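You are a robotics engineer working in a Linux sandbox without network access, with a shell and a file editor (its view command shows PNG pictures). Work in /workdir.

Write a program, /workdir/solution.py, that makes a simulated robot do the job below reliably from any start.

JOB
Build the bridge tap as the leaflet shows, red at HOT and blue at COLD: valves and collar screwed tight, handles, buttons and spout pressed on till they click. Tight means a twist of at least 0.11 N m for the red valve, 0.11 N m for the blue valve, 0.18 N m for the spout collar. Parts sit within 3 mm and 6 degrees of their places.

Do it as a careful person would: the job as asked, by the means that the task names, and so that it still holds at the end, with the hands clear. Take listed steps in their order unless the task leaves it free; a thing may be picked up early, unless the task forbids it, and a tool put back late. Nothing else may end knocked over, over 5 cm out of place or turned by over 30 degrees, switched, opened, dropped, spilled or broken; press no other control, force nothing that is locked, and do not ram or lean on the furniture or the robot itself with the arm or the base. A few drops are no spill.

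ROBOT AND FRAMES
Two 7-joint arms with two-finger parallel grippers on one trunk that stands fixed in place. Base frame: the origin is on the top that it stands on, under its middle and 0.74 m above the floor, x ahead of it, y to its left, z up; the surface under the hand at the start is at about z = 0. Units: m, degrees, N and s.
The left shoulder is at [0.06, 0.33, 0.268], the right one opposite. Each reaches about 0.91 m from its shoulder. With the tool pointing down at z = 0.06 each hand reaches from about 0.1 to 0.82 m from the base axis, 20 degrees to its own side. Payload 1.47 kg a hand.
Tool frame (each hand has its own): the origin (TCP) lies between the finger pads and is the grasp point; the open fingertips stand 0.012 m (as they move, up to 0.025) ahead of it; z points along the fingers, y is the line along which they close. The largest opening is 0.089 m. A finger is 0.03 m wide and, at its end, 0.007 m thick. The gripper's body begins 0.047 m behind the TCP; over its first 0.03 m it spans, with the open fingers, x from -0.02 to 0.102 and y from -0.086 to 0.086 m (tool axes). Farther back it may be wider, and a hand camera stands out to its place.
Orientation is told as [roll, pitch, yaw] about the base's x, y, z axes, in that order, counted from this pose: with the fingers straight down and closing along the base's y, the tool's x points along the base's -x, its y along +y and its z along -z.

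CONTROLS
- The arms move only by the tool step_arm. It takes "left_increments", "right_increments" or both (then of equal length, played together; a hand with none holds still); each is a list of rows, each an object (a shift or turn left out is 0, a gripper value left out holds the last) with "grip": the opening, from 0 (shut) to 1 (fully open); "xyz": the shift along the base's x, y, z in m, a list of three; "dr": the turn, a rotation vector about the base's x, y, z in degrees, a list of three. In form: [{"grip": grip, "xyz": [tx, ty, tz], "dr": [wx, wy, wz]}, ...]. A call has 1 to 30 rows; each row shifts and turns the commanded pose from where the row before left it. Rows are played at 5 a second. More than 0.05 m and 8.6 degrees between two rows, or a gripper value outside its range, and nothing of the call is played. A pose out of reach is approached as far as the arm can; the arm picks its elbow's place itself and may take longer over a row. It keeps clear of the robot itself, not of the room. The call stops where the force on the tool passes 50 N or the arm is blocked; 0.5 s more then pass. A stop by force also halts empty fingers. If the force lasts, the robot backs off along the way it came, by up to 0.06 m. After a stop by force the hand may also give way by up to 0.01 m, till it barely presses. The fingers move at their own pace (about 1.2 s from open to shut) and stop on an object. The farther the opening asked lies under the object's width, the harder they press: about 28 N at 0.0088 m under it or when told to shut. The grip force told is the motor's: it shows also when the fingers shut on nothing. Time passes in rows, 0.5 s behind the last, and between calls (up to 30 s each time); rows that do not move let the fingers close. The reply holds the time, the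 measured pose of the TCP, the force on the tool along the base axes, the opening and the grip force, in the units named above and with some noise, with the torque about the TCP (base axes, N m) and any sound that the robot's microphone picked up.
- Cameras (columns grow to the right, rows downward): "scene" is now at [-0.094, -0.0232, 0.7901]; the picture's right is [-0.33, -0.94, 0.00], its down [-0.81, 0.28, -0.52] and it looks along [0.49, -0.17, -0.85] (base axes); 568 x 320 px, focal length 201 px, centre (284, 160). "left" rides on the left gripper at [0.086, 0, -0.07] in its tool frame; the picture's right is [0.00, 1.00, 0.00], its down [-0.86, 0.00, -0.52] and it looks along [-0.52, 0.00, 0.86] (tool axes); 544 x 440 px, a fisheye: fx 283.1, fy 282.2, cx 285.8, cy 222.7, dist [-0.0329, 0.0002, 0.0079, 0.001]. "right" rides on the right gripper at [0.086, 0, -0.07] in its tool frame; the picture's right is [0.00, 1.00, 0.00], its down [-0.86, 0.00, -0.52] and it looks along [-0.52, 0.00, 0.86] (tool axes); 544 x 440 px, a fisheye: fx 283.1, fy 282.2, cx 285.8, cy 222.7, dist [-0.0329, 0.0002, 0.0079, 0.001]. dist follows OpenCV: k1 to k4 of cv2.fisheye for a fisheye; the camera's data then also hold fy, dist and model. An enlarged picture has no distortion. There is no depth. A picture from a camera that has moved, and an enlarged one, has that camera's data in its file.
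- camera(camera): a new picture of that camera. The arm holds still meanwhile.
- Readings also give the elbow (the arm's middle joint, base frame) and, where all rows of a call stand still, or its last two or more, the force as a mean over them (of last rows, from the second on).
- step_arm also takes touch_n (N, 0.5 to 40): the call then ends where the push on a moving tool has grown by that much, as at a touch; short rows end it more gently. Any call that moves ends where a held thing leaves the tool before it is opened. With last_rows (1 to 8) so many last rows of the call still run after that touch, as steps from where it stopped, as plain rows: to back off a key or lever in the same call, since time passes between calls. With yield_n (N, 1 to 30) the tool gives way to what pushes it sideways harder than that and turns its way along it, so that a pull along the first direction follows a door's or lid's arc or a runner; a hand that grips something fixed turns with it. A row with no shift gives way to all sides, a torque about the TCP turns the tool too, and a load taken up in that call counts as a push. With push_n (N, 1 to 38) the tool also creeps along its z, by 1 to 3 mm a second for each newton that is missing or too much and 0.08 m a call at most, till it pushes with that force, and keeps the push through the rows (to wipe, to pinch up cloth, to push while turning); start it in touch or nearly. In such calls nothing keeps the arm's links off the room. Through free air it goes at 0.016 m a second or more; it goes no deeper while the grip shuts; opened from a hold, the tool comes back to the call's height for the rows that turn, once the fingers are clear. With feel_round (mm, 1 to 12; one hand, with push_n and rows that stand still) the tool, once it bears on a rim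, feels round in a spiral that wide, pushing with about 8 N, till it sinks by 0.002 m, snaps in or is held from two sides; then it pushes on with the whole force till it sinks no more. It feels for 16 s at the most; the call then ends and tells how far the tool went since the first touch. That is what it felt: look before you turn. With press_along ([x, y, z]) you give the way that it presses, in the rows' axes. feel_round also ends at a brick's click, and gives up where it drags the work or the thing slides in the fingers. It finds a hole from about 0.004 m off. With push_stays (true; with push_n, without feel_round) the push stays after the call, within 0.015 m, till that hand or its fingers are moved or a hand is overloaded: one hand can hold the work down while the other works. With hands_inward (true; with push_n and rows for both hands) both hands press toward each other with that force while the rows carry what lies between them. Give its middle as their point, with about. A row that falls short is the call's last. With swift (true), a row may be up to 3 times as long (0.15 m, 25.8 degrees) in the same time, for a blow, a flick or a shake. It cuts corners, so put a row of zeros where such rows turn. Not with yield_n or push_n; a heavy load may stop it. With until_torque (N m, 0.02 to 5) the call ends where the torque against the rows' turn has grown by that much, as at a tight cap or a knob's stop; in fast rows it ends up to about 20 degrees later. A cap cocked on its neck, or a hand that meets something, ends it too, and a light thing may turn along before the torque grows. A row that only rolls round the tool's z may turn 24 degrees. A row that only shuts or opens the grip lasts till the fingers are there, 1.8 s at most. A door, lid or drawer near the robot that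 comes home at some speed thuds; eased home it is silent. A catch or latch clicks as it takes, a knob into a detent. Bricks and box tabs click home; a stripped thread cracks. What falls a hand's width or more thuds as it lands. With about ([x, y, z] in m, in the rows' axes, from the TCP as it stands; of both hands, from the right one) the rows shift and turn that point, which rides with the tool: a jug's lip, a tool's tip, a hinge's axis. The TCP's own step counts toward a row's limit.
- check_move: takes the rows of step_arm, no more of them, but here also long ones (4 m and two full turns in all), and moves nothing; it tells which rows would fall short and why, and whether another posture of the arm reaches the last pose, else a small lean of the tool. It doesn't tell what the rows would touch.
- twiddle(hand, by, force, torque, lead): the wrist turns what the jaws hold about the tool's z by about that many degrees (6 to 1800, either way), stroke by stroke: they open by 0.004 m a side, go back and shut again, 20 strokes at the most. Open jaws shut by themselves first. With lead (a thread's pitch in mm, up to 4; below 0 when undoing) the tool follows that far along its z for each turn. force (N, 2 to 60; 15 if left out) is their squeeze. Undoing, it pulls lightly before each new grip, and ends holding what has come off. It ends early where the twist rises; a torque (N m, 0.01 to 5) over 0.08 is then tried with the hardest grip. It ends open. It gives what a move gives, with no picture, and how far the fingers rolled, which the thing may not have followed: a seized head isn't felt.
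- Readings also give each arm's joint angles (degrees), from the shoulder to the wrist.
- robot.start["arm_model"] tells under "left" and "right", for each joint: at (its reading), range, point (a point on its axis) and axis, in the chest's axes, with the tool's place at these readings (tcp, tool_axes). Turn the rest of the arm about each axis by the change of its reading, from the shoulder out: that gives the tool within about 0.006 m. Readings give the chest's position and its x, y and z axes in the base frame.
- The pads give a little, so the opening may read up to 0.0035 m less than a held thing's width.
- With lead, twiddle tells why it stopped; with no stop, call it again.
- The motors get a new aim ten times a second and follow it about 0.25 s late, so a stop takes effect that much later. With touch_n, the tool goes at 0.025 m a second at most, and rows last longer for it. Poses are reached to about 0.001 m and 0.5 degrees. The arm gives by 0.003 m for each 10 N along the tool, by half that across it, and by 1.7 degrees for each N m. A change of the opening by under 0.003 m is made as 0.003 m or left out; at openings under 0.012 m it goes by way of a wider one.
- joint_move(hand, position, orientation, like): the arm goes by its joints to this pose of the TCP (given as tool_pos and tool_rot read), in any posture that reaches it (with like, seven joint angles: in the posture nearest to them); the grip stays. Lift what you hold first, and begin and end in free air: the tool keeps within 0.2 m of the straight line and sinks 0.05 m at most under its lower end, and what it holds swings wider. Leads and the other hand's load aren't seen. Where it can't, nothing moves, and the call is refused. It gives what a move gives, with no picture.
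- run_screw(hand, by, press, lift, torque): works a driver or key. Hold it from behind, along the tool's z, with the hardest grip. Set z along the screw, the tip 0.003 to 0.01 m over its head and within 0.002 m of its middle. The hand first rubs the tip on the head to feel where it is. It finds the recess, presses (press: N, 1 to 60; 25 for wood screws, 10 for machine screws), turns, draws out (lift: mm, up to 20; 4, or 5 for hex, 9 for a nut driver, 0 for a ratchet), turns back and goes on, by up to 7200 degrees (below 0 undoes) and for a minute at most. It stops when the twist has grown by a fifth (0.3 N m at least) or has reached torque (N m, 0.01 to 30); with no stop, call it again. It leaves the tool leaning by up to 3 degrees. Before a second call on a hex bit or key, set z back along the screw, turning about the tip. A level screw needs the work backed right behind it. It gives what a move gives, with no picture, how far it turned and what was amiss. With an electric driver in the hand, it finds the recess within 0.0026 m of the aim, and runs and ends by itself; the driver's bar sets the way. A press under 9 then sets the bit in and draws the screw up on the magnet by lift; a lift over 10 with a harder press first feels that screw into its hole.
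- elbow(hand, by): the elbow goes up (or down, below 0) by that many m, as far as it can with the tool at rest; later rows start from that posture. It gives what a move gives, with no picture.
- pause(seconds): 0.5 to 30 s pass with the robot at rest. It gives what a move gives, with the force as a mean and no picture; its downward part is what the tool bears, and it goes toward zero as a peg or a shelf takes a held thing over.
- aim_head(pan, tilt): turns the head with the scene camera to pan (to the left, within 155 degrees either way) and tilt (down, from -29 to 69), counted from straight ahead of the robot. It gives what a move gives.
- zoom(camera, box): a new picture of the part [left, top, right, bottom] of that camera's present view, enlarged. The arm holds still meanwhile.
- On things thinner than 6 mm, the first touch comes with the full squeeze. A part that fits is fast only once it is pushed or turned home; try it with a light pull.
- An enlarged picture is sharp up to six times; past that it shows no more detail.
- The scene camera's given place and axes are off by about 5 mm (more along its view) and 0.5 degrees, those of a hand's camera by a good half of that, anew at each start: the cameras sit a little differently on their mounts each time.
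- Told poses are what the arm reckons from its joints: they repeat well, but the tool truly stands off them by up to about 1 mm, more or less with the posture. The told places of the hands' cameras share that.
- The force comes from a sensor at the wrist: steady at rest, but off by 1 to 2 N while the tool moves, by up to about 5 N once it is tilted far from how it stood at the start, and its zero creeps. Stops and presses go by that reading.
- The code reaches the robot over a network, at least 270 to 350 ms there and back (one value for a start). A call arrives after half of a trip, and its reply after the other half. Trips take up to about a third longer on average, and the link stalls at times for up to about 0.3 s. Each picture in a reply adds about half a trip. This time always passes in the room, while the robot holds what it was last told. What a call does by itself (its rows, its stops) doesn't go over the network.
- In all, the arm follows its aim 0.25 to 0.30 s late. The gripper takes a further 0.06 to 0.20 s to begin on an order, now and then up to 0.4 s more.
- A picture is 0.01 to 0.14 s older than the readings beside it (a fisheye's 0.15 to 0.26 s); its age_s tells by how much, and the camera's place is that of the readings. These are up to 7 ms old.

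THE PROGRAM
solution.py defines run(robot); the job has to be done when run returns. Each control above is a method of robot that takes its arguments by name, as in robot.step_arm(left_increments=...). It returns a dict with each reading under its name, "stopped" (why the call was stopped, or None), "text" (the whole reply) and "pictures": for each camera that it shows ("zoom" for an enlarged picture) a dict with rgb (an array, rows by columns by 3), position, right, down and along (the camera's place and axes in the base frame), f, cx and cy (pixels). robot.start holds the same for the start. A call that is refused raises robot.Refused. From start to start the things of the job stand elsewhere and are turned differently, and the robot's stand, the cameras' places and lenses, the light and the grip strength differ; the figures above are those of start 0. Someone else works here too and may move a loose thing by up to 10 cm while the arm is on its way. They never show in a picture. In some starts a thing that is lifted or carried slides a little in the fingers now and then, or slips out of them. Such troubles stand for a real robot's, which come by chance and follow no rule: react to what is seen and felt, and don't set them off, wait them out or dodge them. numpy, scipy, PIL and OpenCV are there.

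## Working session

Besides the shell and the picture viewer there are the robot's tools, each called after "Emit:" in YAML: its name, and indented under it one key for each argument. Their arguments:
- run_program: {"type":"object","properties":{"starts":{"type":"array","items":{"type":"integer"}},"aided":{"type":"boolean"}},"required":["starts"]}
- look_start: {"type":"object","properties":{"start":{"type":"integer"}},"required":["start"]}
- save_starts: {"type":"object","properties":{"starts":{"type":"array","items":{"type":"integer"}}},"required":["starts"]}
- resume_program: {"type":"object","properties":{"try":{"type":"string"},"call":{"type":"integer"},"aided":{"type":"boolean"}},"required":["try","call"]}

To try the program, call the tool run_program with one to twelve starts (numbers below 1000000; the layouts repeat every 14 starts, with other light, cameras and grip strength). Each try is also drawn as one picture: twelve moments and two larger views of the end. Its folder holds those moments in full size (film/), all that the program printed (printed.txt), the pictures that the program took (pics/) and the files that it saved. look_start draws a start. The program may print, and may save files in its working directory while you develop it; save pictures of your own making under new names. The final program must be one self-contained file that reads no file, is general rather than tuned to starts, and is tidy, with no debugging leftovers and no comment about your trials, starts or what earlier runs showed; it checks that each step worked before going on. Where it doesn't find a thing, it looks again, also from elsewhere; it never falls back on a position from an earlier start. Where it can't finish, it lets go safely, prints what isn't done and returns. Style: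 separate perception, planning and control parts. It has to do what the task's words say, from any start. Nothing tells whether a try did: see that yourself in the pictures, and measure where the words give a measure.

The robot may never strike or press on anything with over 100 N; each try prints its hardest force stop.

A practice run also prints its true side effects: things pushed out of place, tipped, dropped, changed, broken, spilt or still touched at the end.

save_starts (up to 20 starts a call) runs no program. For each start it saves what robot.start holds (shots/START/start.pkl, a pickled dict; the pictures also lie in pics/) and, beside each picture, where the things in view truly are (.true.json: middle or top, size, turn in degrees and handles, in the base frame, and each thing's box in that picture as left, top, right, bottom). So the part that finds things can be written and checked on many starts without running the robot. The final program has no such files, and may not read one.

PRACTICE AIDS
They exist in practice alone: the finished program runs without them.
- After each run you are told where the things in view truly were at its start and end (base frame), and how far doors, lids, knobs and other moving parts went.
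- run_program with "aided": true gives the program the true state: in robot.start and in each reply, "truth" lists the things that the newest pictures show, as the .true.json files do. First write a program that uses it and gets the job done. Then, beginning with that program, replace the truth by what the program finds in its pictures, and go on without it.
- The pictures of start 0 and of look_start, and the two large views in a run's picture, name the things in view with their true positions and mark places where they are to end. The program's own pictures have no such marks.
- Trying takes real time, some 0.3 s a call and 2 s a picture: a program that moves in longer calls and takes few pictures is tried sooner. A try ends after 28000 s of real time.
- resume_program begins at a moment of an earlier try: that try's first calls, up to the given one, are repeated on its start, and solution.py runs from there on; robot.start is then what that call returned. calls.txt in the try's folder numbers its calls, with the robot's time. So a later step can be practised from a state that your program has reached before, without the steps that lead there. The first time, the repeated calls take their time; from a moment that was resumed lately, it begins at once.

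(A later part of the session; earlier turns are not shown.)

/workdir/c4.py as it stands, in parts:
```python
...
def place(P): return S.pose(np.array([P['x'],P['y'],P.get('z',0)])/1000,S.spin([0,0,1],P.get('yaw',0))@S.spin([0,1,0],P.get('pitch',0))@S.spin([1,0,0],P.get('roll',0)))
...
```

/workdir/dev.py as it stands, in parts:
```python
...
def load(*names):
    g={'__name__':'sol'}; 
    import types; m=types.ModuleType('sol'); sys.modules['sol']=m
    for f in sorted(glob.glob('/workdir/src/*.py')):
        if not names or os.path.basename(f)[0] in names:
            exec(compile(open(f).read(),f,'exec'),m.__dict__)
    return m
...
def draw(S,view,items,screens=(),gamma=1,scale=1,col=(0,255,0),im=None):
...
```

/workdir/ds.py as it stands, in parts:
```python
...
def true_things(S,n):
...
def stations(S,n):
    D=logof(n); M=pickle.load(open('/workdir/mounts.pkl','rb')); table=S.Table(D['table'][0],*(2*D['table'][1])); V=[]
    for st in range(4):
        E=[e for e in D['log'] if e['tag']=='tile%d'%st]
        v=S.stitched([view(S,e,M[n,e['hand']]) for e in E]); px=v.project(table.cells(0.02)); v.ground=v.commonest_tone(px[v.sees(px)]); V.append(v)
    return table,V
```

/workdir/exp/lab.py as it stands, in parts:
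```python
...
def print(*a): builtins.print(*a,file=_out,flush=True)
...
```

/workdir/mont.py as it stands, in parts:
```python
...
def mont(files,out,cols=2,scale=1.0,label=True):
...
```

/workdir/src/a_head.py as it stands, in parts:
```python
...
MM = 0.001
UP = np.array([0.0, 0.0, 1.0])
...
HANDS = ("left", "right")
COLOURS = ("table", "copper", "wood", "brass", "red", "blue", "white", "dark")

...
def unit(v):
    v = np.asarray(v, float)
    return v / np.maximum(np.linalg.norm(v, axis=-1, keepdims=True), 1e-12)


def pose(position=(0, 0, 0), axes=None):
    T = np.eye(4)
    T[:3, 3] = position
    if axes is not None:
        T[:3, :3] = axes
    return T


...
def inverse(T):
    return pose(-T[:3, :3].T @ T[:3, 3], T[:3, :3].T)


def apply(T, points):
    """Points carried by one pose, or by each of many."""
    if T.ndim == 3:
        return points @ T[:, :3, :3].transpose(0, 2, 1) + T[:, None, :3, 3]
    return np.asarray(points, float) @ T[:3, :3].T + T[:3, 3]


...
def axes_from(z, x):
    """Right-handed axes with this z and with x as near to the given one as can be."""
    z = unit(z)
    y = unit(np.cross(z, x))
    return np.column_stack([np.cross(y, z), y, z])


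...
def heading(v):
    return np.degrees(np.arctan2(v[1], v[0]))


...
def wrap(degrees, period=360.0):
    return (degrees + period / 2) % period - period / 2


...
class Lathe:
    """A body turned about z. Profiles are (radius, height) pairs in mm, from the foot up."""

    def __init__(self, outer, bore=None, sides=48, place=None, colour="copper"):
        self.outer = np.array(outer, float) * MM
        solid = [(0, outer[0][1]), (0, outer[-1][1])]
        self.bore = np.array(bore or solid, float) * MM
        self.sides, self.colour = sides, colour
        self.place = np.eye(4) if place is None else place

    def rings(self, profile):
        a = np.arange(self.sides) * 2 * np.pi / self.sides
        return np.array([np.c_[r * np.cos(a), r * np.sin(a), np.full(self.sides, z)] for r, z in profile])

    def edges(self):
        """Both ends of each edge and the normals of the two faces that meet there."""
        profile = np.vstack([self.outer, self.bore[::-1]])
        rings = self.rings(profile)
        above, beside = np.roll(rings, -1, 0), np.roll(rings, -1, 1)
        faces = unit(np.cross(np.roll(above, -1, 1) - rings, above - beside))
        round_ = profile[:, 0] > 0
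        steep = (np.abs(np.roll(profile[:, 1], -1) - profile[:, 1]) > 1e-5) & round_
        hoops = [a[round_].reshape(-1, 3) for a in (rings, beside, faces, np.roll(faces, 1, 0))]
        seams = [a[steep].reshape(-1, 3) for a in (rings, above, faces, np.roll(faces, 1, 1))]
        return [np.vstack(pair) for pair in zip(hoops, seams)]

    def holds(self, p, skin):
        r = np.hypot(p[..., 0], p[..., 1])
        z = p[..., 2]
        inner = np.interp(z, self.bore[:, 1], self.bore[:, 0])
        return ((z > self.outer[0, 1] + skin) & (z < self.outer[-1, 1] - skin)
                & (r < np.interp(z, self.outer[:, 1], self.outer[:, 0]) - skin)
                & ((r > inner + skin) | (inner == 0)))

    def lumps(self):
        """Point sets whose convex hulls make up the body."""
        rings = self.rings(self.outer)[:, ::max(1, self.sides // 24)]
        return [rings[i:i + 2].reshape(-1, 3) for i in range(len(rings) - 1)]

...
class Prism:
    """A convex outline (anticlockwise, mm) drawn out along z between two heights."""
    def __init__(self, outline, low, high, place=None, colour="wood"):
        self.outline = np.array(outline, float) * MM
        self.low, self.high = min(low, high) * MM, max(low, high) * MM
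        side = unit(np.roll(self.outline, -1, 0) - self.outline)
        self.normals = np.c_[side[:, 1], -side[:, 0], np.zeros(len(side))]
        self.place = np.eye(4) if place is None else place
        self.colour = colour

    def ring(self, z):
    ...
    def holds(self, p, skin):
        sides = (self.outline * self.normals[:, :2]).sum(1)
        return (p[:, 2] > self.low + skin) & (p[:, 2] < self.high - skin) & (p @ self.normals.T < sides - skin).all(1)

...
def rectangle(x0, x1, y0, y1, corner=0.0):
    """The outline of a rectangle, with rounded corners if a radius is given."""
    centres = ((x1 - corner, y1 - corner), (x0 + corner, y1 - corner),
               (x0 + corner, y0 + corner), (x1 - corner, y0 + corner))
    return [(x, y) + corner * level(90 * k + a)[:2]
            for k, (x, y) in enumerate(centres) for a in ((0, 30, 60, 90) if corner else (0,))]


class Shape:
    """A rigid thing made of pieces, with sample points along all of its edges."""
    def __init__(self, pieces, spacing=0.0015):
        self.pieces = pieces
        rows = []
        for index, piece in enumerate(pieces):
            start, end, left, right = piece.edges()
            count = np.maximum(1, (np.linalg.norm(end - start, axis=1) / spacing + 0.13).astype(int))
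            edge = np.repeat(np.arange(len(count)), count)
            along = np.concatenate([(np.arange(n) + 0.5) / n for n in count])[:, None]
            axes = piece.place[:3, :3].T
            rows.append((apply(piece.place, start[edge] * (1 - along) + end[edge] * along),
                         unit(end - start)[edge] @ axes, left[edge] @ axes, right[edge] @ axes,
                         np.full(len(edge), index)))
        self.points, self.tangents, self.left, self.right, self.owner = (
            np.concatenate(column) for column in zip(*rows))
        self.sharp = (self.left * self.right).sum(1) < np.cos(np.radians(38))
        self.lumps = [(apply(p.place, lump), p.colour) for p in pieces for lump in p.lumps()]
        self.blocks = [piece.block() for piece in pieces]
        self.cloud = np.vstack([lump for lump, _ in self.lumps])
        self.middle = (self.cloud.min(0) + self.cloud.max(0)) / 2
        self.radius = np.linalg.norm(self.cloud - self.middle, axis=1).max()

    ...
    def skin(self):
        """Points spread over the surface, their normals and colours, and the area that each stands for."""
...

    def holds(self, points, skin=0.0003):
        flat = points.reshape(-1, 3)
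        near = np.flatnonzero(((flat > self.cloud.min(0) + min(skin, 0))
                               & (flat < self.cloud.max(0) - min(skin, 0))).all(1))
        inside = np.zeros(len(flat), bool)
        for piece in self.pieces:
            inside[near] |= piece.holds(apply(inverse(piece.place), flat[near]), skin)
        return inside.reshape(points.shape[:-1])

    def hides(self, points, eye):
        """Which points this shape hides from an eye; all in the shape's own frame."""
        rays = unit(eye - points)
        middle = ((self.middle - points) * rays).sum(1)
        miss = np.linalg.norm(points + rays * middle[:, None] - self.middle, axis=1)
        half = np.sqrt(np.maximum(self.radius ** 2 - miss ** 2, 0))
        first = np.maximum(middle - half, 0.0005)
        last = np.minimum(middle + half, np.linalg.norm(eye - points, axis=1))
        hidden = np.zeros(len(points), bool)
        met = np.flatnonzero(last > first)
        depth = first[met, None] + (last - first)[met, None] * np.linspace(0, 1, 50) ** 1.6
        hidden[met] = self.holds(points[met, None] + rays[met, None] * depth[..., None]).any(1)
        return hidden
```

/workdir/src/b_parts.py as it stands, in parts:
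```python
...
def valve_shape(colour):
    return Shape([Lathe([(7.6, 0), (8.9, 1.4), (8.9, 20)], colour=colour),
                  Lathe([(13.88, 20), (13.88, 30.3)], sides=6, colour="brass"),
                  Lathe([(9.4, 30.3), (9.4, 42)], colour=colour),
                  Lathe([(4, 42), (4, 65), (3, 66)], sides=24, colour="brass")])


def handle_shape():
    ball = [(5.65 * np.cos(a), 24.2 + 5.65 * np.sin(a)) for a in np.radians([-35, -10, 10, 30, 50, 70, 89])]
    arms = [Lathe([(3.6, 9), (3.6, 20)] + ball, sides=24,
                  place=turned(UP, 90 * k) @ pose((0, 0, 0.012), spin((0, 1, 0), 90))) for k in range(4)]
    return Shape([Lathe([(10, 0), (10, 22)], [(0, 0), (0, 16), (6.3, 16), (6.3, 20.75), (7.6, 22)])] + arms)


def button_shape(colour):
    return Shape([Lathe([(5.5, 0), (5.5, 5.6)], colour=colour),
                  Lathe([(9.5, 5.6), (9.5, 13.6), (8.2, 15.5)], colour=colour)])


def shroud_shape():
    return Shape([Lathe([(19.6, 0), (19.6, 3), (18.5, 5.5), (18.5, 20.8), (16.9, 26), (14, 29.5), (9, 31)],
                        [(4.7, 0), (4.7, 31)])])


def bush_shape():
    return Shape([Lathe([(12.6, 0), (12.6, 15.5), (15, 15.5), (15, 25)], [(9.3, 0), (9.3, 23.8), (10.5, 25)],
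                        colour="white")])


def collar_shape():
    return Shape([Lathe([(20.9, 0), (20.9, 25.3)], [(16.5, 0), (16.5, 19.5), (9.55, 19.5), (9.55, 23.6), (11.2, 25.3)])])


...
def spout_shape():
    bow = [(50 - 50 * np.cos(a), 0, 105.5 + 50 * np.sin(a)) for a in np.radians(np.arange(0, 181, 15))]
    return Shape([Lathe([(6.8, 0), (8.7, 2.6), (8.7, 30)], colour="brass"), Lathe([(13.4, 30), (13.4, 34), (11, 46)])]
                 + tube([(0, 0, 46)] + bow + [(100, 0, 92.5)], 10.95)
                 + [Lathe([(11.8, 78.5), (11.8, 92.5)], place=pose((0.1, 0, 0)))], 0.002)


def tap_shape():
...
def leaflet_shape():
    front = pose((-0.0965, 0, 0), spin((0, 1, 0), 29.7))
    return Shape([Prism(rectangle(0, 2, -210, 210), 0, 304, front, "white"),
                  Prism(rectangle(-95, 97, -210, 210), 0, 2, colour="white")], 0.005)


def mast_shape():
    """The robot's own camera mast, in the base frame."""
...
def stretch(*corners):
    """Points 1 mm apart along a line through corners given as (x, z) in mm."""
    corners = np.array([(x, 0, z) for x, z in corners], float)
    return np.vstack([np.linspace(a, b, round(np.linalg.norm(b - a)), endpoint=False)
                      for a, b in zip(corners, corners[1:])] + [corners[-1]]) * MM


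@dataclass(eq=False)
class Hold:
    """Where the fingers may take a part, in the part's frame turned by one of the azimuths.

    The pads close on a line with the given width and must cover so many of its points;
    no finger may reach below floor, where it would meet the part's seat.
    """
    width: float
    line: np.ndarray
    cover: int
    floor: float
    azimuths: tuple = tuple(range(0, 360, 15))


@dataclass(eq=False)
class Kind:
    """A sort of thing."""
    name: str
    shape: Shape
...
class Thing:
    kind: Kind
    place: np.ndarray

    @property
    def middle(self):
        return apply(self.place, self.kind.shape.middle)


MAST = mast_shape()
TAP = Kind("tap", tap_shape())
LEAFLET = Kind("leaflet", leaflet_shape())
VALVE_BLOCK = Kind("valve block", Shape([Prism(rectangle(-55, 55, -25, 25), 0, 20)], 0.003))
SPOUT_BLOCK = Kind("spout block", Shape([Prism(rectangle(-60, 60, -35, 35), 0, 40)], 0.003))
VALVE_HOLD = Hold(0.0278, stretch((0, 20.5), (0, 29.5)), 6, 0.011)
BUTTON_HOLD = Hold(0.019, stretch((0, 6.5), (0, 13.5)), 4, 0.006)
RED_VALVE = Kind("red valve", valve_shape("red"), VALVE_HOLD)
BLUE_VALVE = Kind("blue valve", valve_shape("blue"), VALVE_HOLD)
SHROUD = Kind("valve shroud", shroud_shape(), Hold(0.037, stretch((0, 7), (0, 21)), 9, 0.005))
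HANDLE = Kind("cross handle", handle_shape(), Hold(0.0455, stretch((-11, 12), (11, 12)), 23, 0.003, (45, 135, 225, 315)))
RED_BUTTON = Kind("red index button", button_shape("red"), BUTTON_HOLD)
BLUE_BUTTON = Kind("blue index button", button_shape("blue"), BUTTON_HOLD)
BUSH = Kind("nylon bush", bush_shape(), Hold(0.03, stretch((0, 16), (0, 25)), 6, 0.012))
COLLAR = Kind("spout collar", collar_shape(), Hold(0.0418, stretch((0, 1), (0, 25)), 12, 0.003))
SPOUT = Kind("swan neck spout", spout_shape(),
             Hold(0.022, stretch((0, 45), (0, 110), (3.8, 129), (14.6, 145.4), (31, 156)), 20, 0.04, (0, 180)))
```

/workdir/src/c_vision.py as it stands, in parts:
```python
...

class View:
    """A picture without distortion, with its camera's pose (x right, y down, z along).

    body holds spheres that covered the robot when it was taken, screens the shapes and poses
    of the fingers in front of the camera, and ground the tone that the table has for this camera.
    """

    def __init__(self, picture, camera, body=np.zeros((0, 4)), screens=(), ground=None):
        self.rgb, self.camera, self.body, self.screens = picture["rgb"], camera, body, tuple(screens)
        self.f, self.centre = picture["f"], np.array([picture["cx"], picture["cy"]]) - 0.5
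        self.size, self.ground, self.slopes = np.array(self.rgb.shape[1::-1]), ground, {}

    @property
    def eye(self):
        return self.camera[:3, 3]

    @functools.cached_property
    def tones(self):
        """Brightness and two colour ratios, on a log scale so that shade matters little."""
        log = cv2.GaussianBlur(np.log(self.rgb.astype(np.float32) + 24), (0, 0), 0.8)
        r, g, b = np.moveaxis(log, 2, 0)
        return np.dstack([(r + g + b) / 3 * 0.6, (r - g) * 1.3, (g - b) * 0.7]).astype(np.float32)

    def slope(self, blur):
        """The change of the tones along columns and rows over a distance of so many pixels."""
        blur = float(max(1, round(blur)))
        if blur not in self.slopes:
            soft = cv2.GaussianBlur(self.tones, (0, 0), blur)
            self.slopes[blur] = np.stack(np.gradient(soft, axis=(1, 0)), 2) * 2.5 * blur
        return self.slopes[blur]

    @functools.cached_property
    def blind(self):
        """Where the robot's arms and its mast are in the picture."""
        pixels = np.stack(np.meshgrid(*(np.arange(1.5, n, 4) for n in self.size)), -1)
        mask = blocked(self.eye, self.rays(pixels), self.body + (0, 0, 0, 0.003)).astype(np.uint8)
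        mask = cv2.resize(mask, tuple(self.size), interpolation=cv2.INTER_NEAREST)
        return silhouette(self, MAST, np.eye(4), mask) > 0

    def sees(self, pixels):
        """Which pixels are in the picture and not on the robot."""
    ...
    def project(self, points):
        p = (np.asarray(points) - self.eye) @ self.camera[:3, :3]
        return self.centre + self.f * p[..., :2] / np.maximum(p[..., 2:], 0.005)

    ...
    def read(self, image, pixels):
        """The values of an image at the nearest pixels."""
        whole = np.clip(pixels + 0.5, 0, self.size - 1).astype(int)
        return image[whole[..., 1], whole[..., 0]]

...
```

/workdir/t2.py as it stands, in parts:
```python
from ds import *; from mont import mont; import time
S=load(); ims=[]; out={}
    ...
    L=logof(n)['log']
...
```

```bash
cd /workdir
python3 - <<'EOF'
s=open('/workdir/src/b_parts.py').read()
a=s.index('@dataclass(eq=False)\nclass Kind'); b=s.index('@dataclass(eq=False)\nclass Thing')
s=s[:a]+'''@dataclass(eq=False)
class Kind:
    """A sort of thing.

    period is the turn about its axis after which it looks the same (0 if it is round),
    rests are the tilts about its y at which it can lie still, and bed is the block that it may stand in,
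    with the height of its foot there.
    """
    name: str
    shape: Shape
    period: float
    rests: tuple = (0,)
    hold: Hold = None
    count: int = 1
    bed: tuple = (None, 0.0)


'''+s[b:]
s=s[:s.index('MAST = mast_shape()')]+'''MAST = mast_shape()
TAP = Kind("tap", tap_shape(), 180)
LEAFLET = Kind("leaflet", leaflet_shape(), 360)
VALVE_BLOCK = Kind("valve block", Shape([Prism(rectangle(-55, 55, -25, 25), 0, 20)], 0.003), 180)
SPOUT_BLOCK = Kind("spout block", Shape([Prism(rectangle(-60, 60, -35, 35), 0, 40)], 0.003), 180)
VALVE_HOLD = Hold(0.0278, stretch((0, 20.5), (0, 29.5)), 6, 0.011)
BUTTON_HOLD = Hold(0.019, stretch((0, 6.5), (0, 13.5)), 4, 0.006)
RED_VALVE, BLUE_VALVE = (Kind(f"{colour} valve", valve_shape(colour), 60, (0, 90), VALVE_HOLD, bed=(VALVE_BLOCK, 0.008))
                         for colour in ("red", "blue"))
RED_BUTTON, BLUE_BUTTON = (Kind(f"{colour} index button", button_shape(colour), 0, (0, 90, 180), BUTTON_HOLD)
                           for colour in ("red", "blue"))
SHROUD = Kind("valve shroud", shroud_shape(), 0, (0, 93, 180), Hold(0.037, stretch((0, 7), (0, 21)), 9, 0.005), 2)
HANDLE = Kind("cross handle", handle_shape(), 90, (0, 180),
              Hold(0.0455, stretch((-11, 12), (11, 12)), 23, 0.003, (45, 135, 225, 315)), 2)
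BUSH = Kind("nylon bush", bush_shape(), 0, (0, 81, 180), Hold(0.03, stretch((0, 16), (0, 25)), 6, 0.012))
COLLAR = Kind("spout collar", collar_shape(), 0, (0, 90, 180), Hold(0.0418, stretch((0, 1), (0, 25)), 12, 0.003))
SPOUT = Kind("swan neck spout", spout_shape(), 360, (0, 90),
             Hold(0.022, stretch((0, 45), (0, 110), (3.8, 129), (14.6, 145.4), (31, 156)), 20, 0.04, (0, 180)),
             bed=(SPOUT_BLOCK, 0.01))
BLOCKS = (SPOUT_BLOCK, VALVE_BLOCK)
PARTS = (SPOUT, RED_VALVE, BLUE_VALVE, HANDLE, COLLAR, SHROUD, BUSH, RED_BUTTON, BLUE_BUTTON)
'''
s=s.replace('''Shape([Prism(rectangle(0, 2, -210, 210), 0, 304, front, "white"),
                  Prism(rectangle(-95, 97, -210, 210), 0, 2, colour="white")], 0.005)''','''Shape([Prism(rectangle(0, 2, -210, 210), 0, 304, front, "paper"),
                  Prism(rectangle(-95, 97, -210, 210), 0, 2, colour="paper")], 0.005)''')
open('/workdir/src/b_parts.py','w').write(s)
s=open('/workdir/src/a_head.py').read()
s=s.replace('"white", "dark")','"white", "paper", "dark")')
open('/workdir/src/a_head.py','w').write(s)
EOF
python3 - <<'EOF'
import sys; sys.path.insert(0,'/workdir')
from ds import *; from mont import mont
S=load()
# leaflet from the side / behind, spout + block views
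ims=[]
for n,st in ((16,3),(19,0),(17,0),(24,1),(22,1),(21,1)):
    table,V=stations(S,n); v=V[st]; TT=true_things(S,n)
    t=[t for t in TT if t.kind is (S.LEAFLET if len(ims)<3 else S.SPOUT)][0]
    im=draw(S,v,[(o.kind.shape,o.place) for o in TT if o.kind in (S.LEAFLET,S.SPOUT,S.SPOUT_BLOCK)])
    c=np.clip(v.project(t.middle),250,v.size-250).astype(int); ims.append(im[c[1]-250:c[1]+250,c[0]-250:c[0]+250])
mont(ims,'/workdir/m.png',3)
for n in range(14):
    TT=true_things(S,n); sp=[t for t in TT if t.kind is S.SPOUT]; b=[t for t in TT if t.kind is S.SPOUT_BLOCK]
    if sp and b: print(n,(S.apply(S.inverse(b[0].place),sp[0].place[:3,3])*1000).round(), round(S.wrap(S.heading(sp[0].place[:3,0])-S.heading(b[0].place[:3,0]))),end=' | ')
EOF
```

```text
0 [-31.   1.  10.] 0 | 1 [-31.   0.  10.] 0 | 2 [-31.   0.  10.] 0 | 5 [-31.   0.  10.] 0 | 6 [-31.  -0.  10.] 0 | 8 [-31.  -0.  10.] 0 | 9 [-31.  -1.  10.] 0 | 11 [-31.   1.  10.] 0 | 12 [-31.  -0.  10.] 0 | 13 [-30.  -0.  10.] 0 | 
```

View /workdir/m.png

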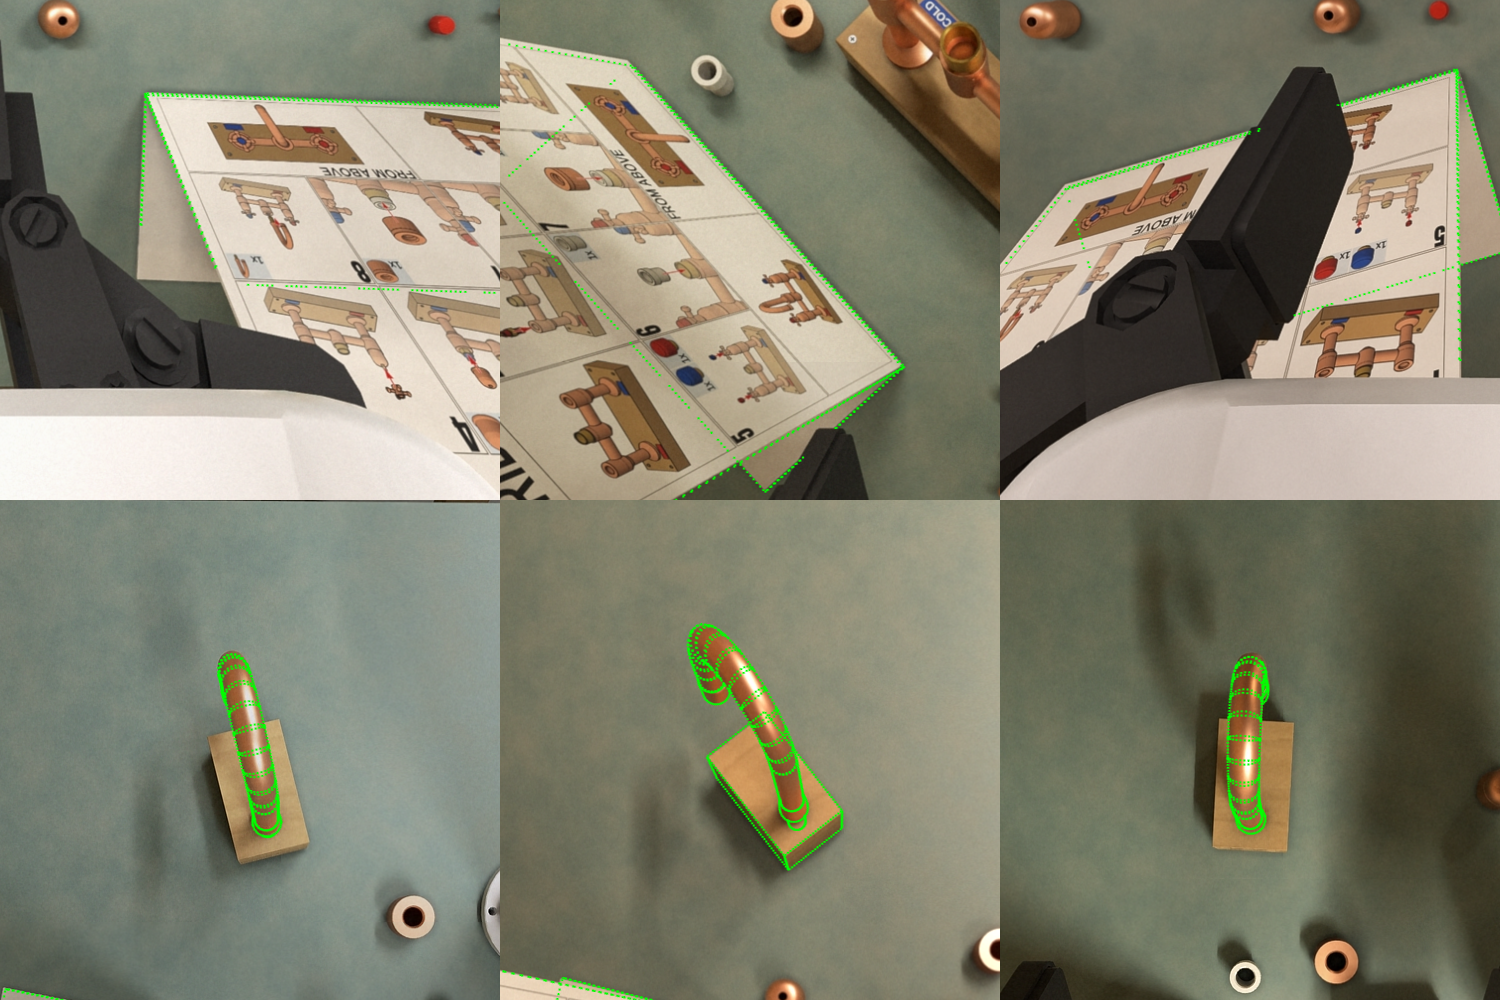

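```bash
cd /workdir && python3 - <<'EOF'
s=open('/workdir/src/a_head.py').read()
s=s.replace('''    """A body turned about z. Profiles are (radius, height) pairs in mm, from the foot up."""

    def __init__(self, outer, bore=None, sides=48, place=None, colour="copper"):''','''    """A body turned about z. Profiles are (radius, height) pairs in mm, from the foot up.

    A smooth one runs on into its neighbours and has no rims.
    """

    def __init__(self, outer, bore=None, sides=48, place=None, colour="copper", smooth=False):''')
s=s.replace("self.sides, self.colour = sides, colour\n","self.sides, self.colour, self.smooth = sides, colour, smooth\n")
s=s.replace("hoops = [a[round_].reshape(-1, 3)","hoops = [a[round_ & (not self.smooth)].reshape(-1, 3)")
s=s.replace('''    def lumps(self):
        """Point sets whose''','''    def hides(self, points, eye):
        """Which points this piece hides from an eye; all in the piece's own frame."""
        low, high = self.outer[[0, -1], 1]
        rays, towards = unit(eye - points), UP * (low + high) / 2 - points
        nearest = (towards * rays).sum(1)
        inside = self.outer[:, 0].max() ** 2 + (high - low) ** 2 / 4 - (towards ** 2).sum(1) + nearest ** 2
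        half = np.sqrt(np.maximum(inside, 0))
        first, last = np.maximum(nearest - half, 0.0005), np.minimum(nearest + half, np.linalg.norm(eye - points, axis=1))
        met = last > first
        depth = first[met, None] + (last - first)[met, None] * np.linspace(0, 1, 28) ** 1.5
        met[met] = self.holds(points[met, None] + rays[met, None] * depth[..., None], 0.0003).any(1)
        return met

    def lumps(self):
        """Point sets whose''')
s=s.replace('''        self.normals = np.c_[side[:, 1], -side[:, 0], np.zeros(len(side))]
''','''        self.normals = np.c_[side[:, 1], -side[:, 0], np.zeros(len(side))]
        self.faces = np.vstack([self.normals, UP, -UP])
        self.bounds = np.r_[(self.outline * self.normals[:, :2]).sum(1), self.high, -self.low]
''')
a=s.index("        sides = (self.outline * self.normals[:, :2]).sum(1)"); b=s.index("    def lumps(self):\n        return [np.vstack([self.ring")
s=s[:a]+'''        return (p @ self.faces.T < self.bounds - skin).all(-1)

    def hides(self, points, eye):
        rate = (eye - points) @ self.faces.T + 1e-12
        share = (self.bounds - 0.0003 - points @ self.faces.T) / rate
        return np.where(rate < 0, share, 0).max(1, initial=0) < np.where(rate > 0, share, 1).min(1, initial=1)

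'''+s[b:]
s=s.replace('''        for index, piece in enumerate(pieces):
            start''','''        for piece in pieces:
            start''')
s=s.replace('''left[edge] @ axes, right[edge] @ axes,
                         np.full(len(edge), index)))
        self.points, self.tangents, self.left, self.right, self.owner = (
            np.concatenate(column) for column in zip(*rows))''','''left[edge] @ axes, right[edge] @ axes))
        self.points, self.tangents, self.left, self.right = (np.concatenate(column) for column in zip(*rows))''')
a=s.index("    def holds(self, points, skin=0.0003):")
s=s[:a]+'''    def holds(self, points, skin):
        """Which points are inside by more than skin."""
        return np.any([piece.holds(apply(inverse(piece.place), points), skin) for piece in self.pieces], axis=0)

    def hides(self, points, eye):
        """Which points this shape hides from an eye; all in the shape's own frame."""
        hidden = np.zeros(len(points), bool)
        near = np.linalg.norm(np.cross(self.middle - points, unit(eye - points)), axis=1) < self.radius
        for piece in self.pieces if near.any() else ():
            into, rest = inverse(piece.place), near & ~hidden
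            hidden[rest] = piece.hides(apply(into, points[rest]), apply(into, eye))
        return hidden


'''
open('/workdir/src/a_head.py','w').write(s)
s=open('/workdir/src/b_parts.py').read()
s=s.replace("sides=24,\n                  place=pose(a * MM, axes_from(b - a, (0, 1, 0))))","sides=24, smooth=True,\n                  place=pose(a * MM, axes_from(b - a, (0, 1, 0))))")
s=s.replace("rests are the tilts about its y at which it can lie still,","rests are the pairs of tilt (about y) and roll (about its axis) in which it can lie still,\n   ")
s=s.replace("rests: tuple = (0,)","rests: tuple = ((0, 0),)")
s=s[:s.index('RED_VALVE, BLUE_VALVE')]+'''RED_VALVE, BLUE_VALVE = (Kind(f"{colour} valve", valve_shape(colour), 60, ((0, 0), (90, 30)), VALVE_HOLD,
                              bed=(VALVE_BLOCK, 0.008)) for colour in ("red", "blue"))
RED_BUTTON, BLUE_BUTTON = (Kind(f"{colour} index button", button_shape(colour), 0, ((0, 0), (90, 0), (180, 0)),
                                BUTTON_HOLD) for colour in ("red", "blue"))
SHROUD = Kind("valve shroud", shroud_shape(), 0, ((0, 0), (93, 0), (180, 0)),
              Hold(0.037, stretch((0, 7), (0, 21)), 9, 0.005), 2)
HANDLE = Kind("cross handle", handle_shape(), 90, ((0, 0), (180, 0)),
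              Hold(0.0455, stretch((-11, 12), (11, 12)), 23, 0.003, (45, 135, 225, 315)), 2)
BUSH = Kind("nylon bush", bush_shape(), 0, ((0, 0), (81, 0), (180, 0)), Hold(0.03, stretch((0, 16), (0, 25)), 6, 0.012))
COLLAR = Kind("spout collar", collar_shape(), 0, ((0, 0), (90, 0), (180, 0)),
              Hold(0.0418, stretch((0, 1), (0, 25)), 12, 0.003))
SPOUT = Kind("swan neck spout", spout_shape(), 360, ((0, 0), (90, 90), (90, -90)),
             Hold(0.022, stretch((0, 45), (0, 110), (3.8, 129), (14.6, 145.4), (31, 156)), 20, 0.04, (0, 180)),
             bed=(SPOUT_BLOCK, 0.01))
BLOCKS = (SPOUT_BLOCK, VALVE_BLOCK)
PARTS = (SPOUT, RED_VALVE, BLUE_VALVE, HANDLE, COLLAR, SHROUD, BUSH, RED_BUTTON, BLUE_BUTTON)
'''
s=s.replace('''    kind: Kind
    place: np.ndarray

''','''    kind: Kind
    place: np.ndarray

    @property
    def screen(self):
        return self.kind.shape, self.place

''')
open('/workdir/src/b_parts.py','w').write(s)

s=open('/workdir/src/c_vision.py').read()
s=s.replace('''class View:
    """A picture without''','''# Each colour as a stretch between two pairs of colour ratios, counted from the table's, and its width.
HUES = {"table": ((0, 0), (0.1, 0.07), 0.08), "copper": ((0.12, -0.03), (0.72, 0.19), 0.075),
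        "wood": ((0.22, 0.11), (0.42, 0.2), 0.065), "brass": ((0.15, 0.13), (0.4, 0.36), 0.12),
        "red": ((0.75, 0), (1.7, 0.13), 0.17), "blue": ((-0.15, -0.24), (-0.8, -0.52), 0.17),
        "white": ((0.08, -0.04), (0.17, 0.02), 0.08), "paper": ((0.1, -0.04), (0.24, 0.06), 0.075)}


class View:
    """A picture without''')
s=s.replace('''    def slope(self, blur):''','''    @functools.cached_property
    def likeness(self):
        """For each pixel and each of the colours, how much it looks like it: 0 to 1."""
        light, ratios = self.tones[..., 0] - self.ground[0], self.tones[..., 1:] - self.ground[1:]
        maps = {"dark": np.clip(-(light + 0.45) / 0.15, 0, 1)}
        for colour, (start, end, width) in HUES.items():
            off, run = ratios - np.float32(start), np.float32(end) - np.float32(start)
            off -= np.clip(off @ run / (run @ run), 0, 1)[..., None] * run
            maps[colour] = 1 / (1 + ((off[..., 0] ** 2 + off[..., 1] ** 2) / width ** 2) ** 2)
        blur = 2 * int(0.04 * self.f / self.eye[2]) + 1
        bright = np.clip((light - cv2.blur(light, (blur, blur))) / 0.1, 0, 1)
        maps["table"] = np.maximum(maps["table"] * (1 - 0.7 * bright), 0.5 * maps["dark"])
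        maps["brass"] = np.maximum(maps["brass"], bright * maps["white"])
        maps["white"] *= (0.35 + 0.65 * bright) * (1 - maps["dark"])
        return np.dstack([maps[colour] for colour in COLOURS]).astype(np.float32)

    def slope(self, blur):''')
open('/workdir/src/c_vision.py','w').write(s)
EOF
cat > t5.py <<'EOF'
from ds import *; from mont import mont; import time
S=load(); ims=[]
pal=np.array([(0,0,0),(0,120,255),(0,160,100),(0,255,255),(0,0,255),(255,80,0),(255,255,255),(200,120,200),(50,50,50)],np.float32)
for n,st in ((16,0),(23,1),(21,0),(20,1),(24,0),(17,2)):
    table,V=stations(S,n); v=V[st]; t=time.time(); L=v.likeness; print('%.2f'%(time.time()-t))
    g=np.clip(L-L[...,:1],0,1); im=(pal[g.argmax(2)]*g.max(2)[...,None]).astype(np.uint8); im[v.blind]=(90,40,40); ims.append(im)
mont(ims,'m.png',3,0.65)
EOF
python3 t5.py
```

```text
0.36
0.35
0.35
0.23
0.29
0.34
```

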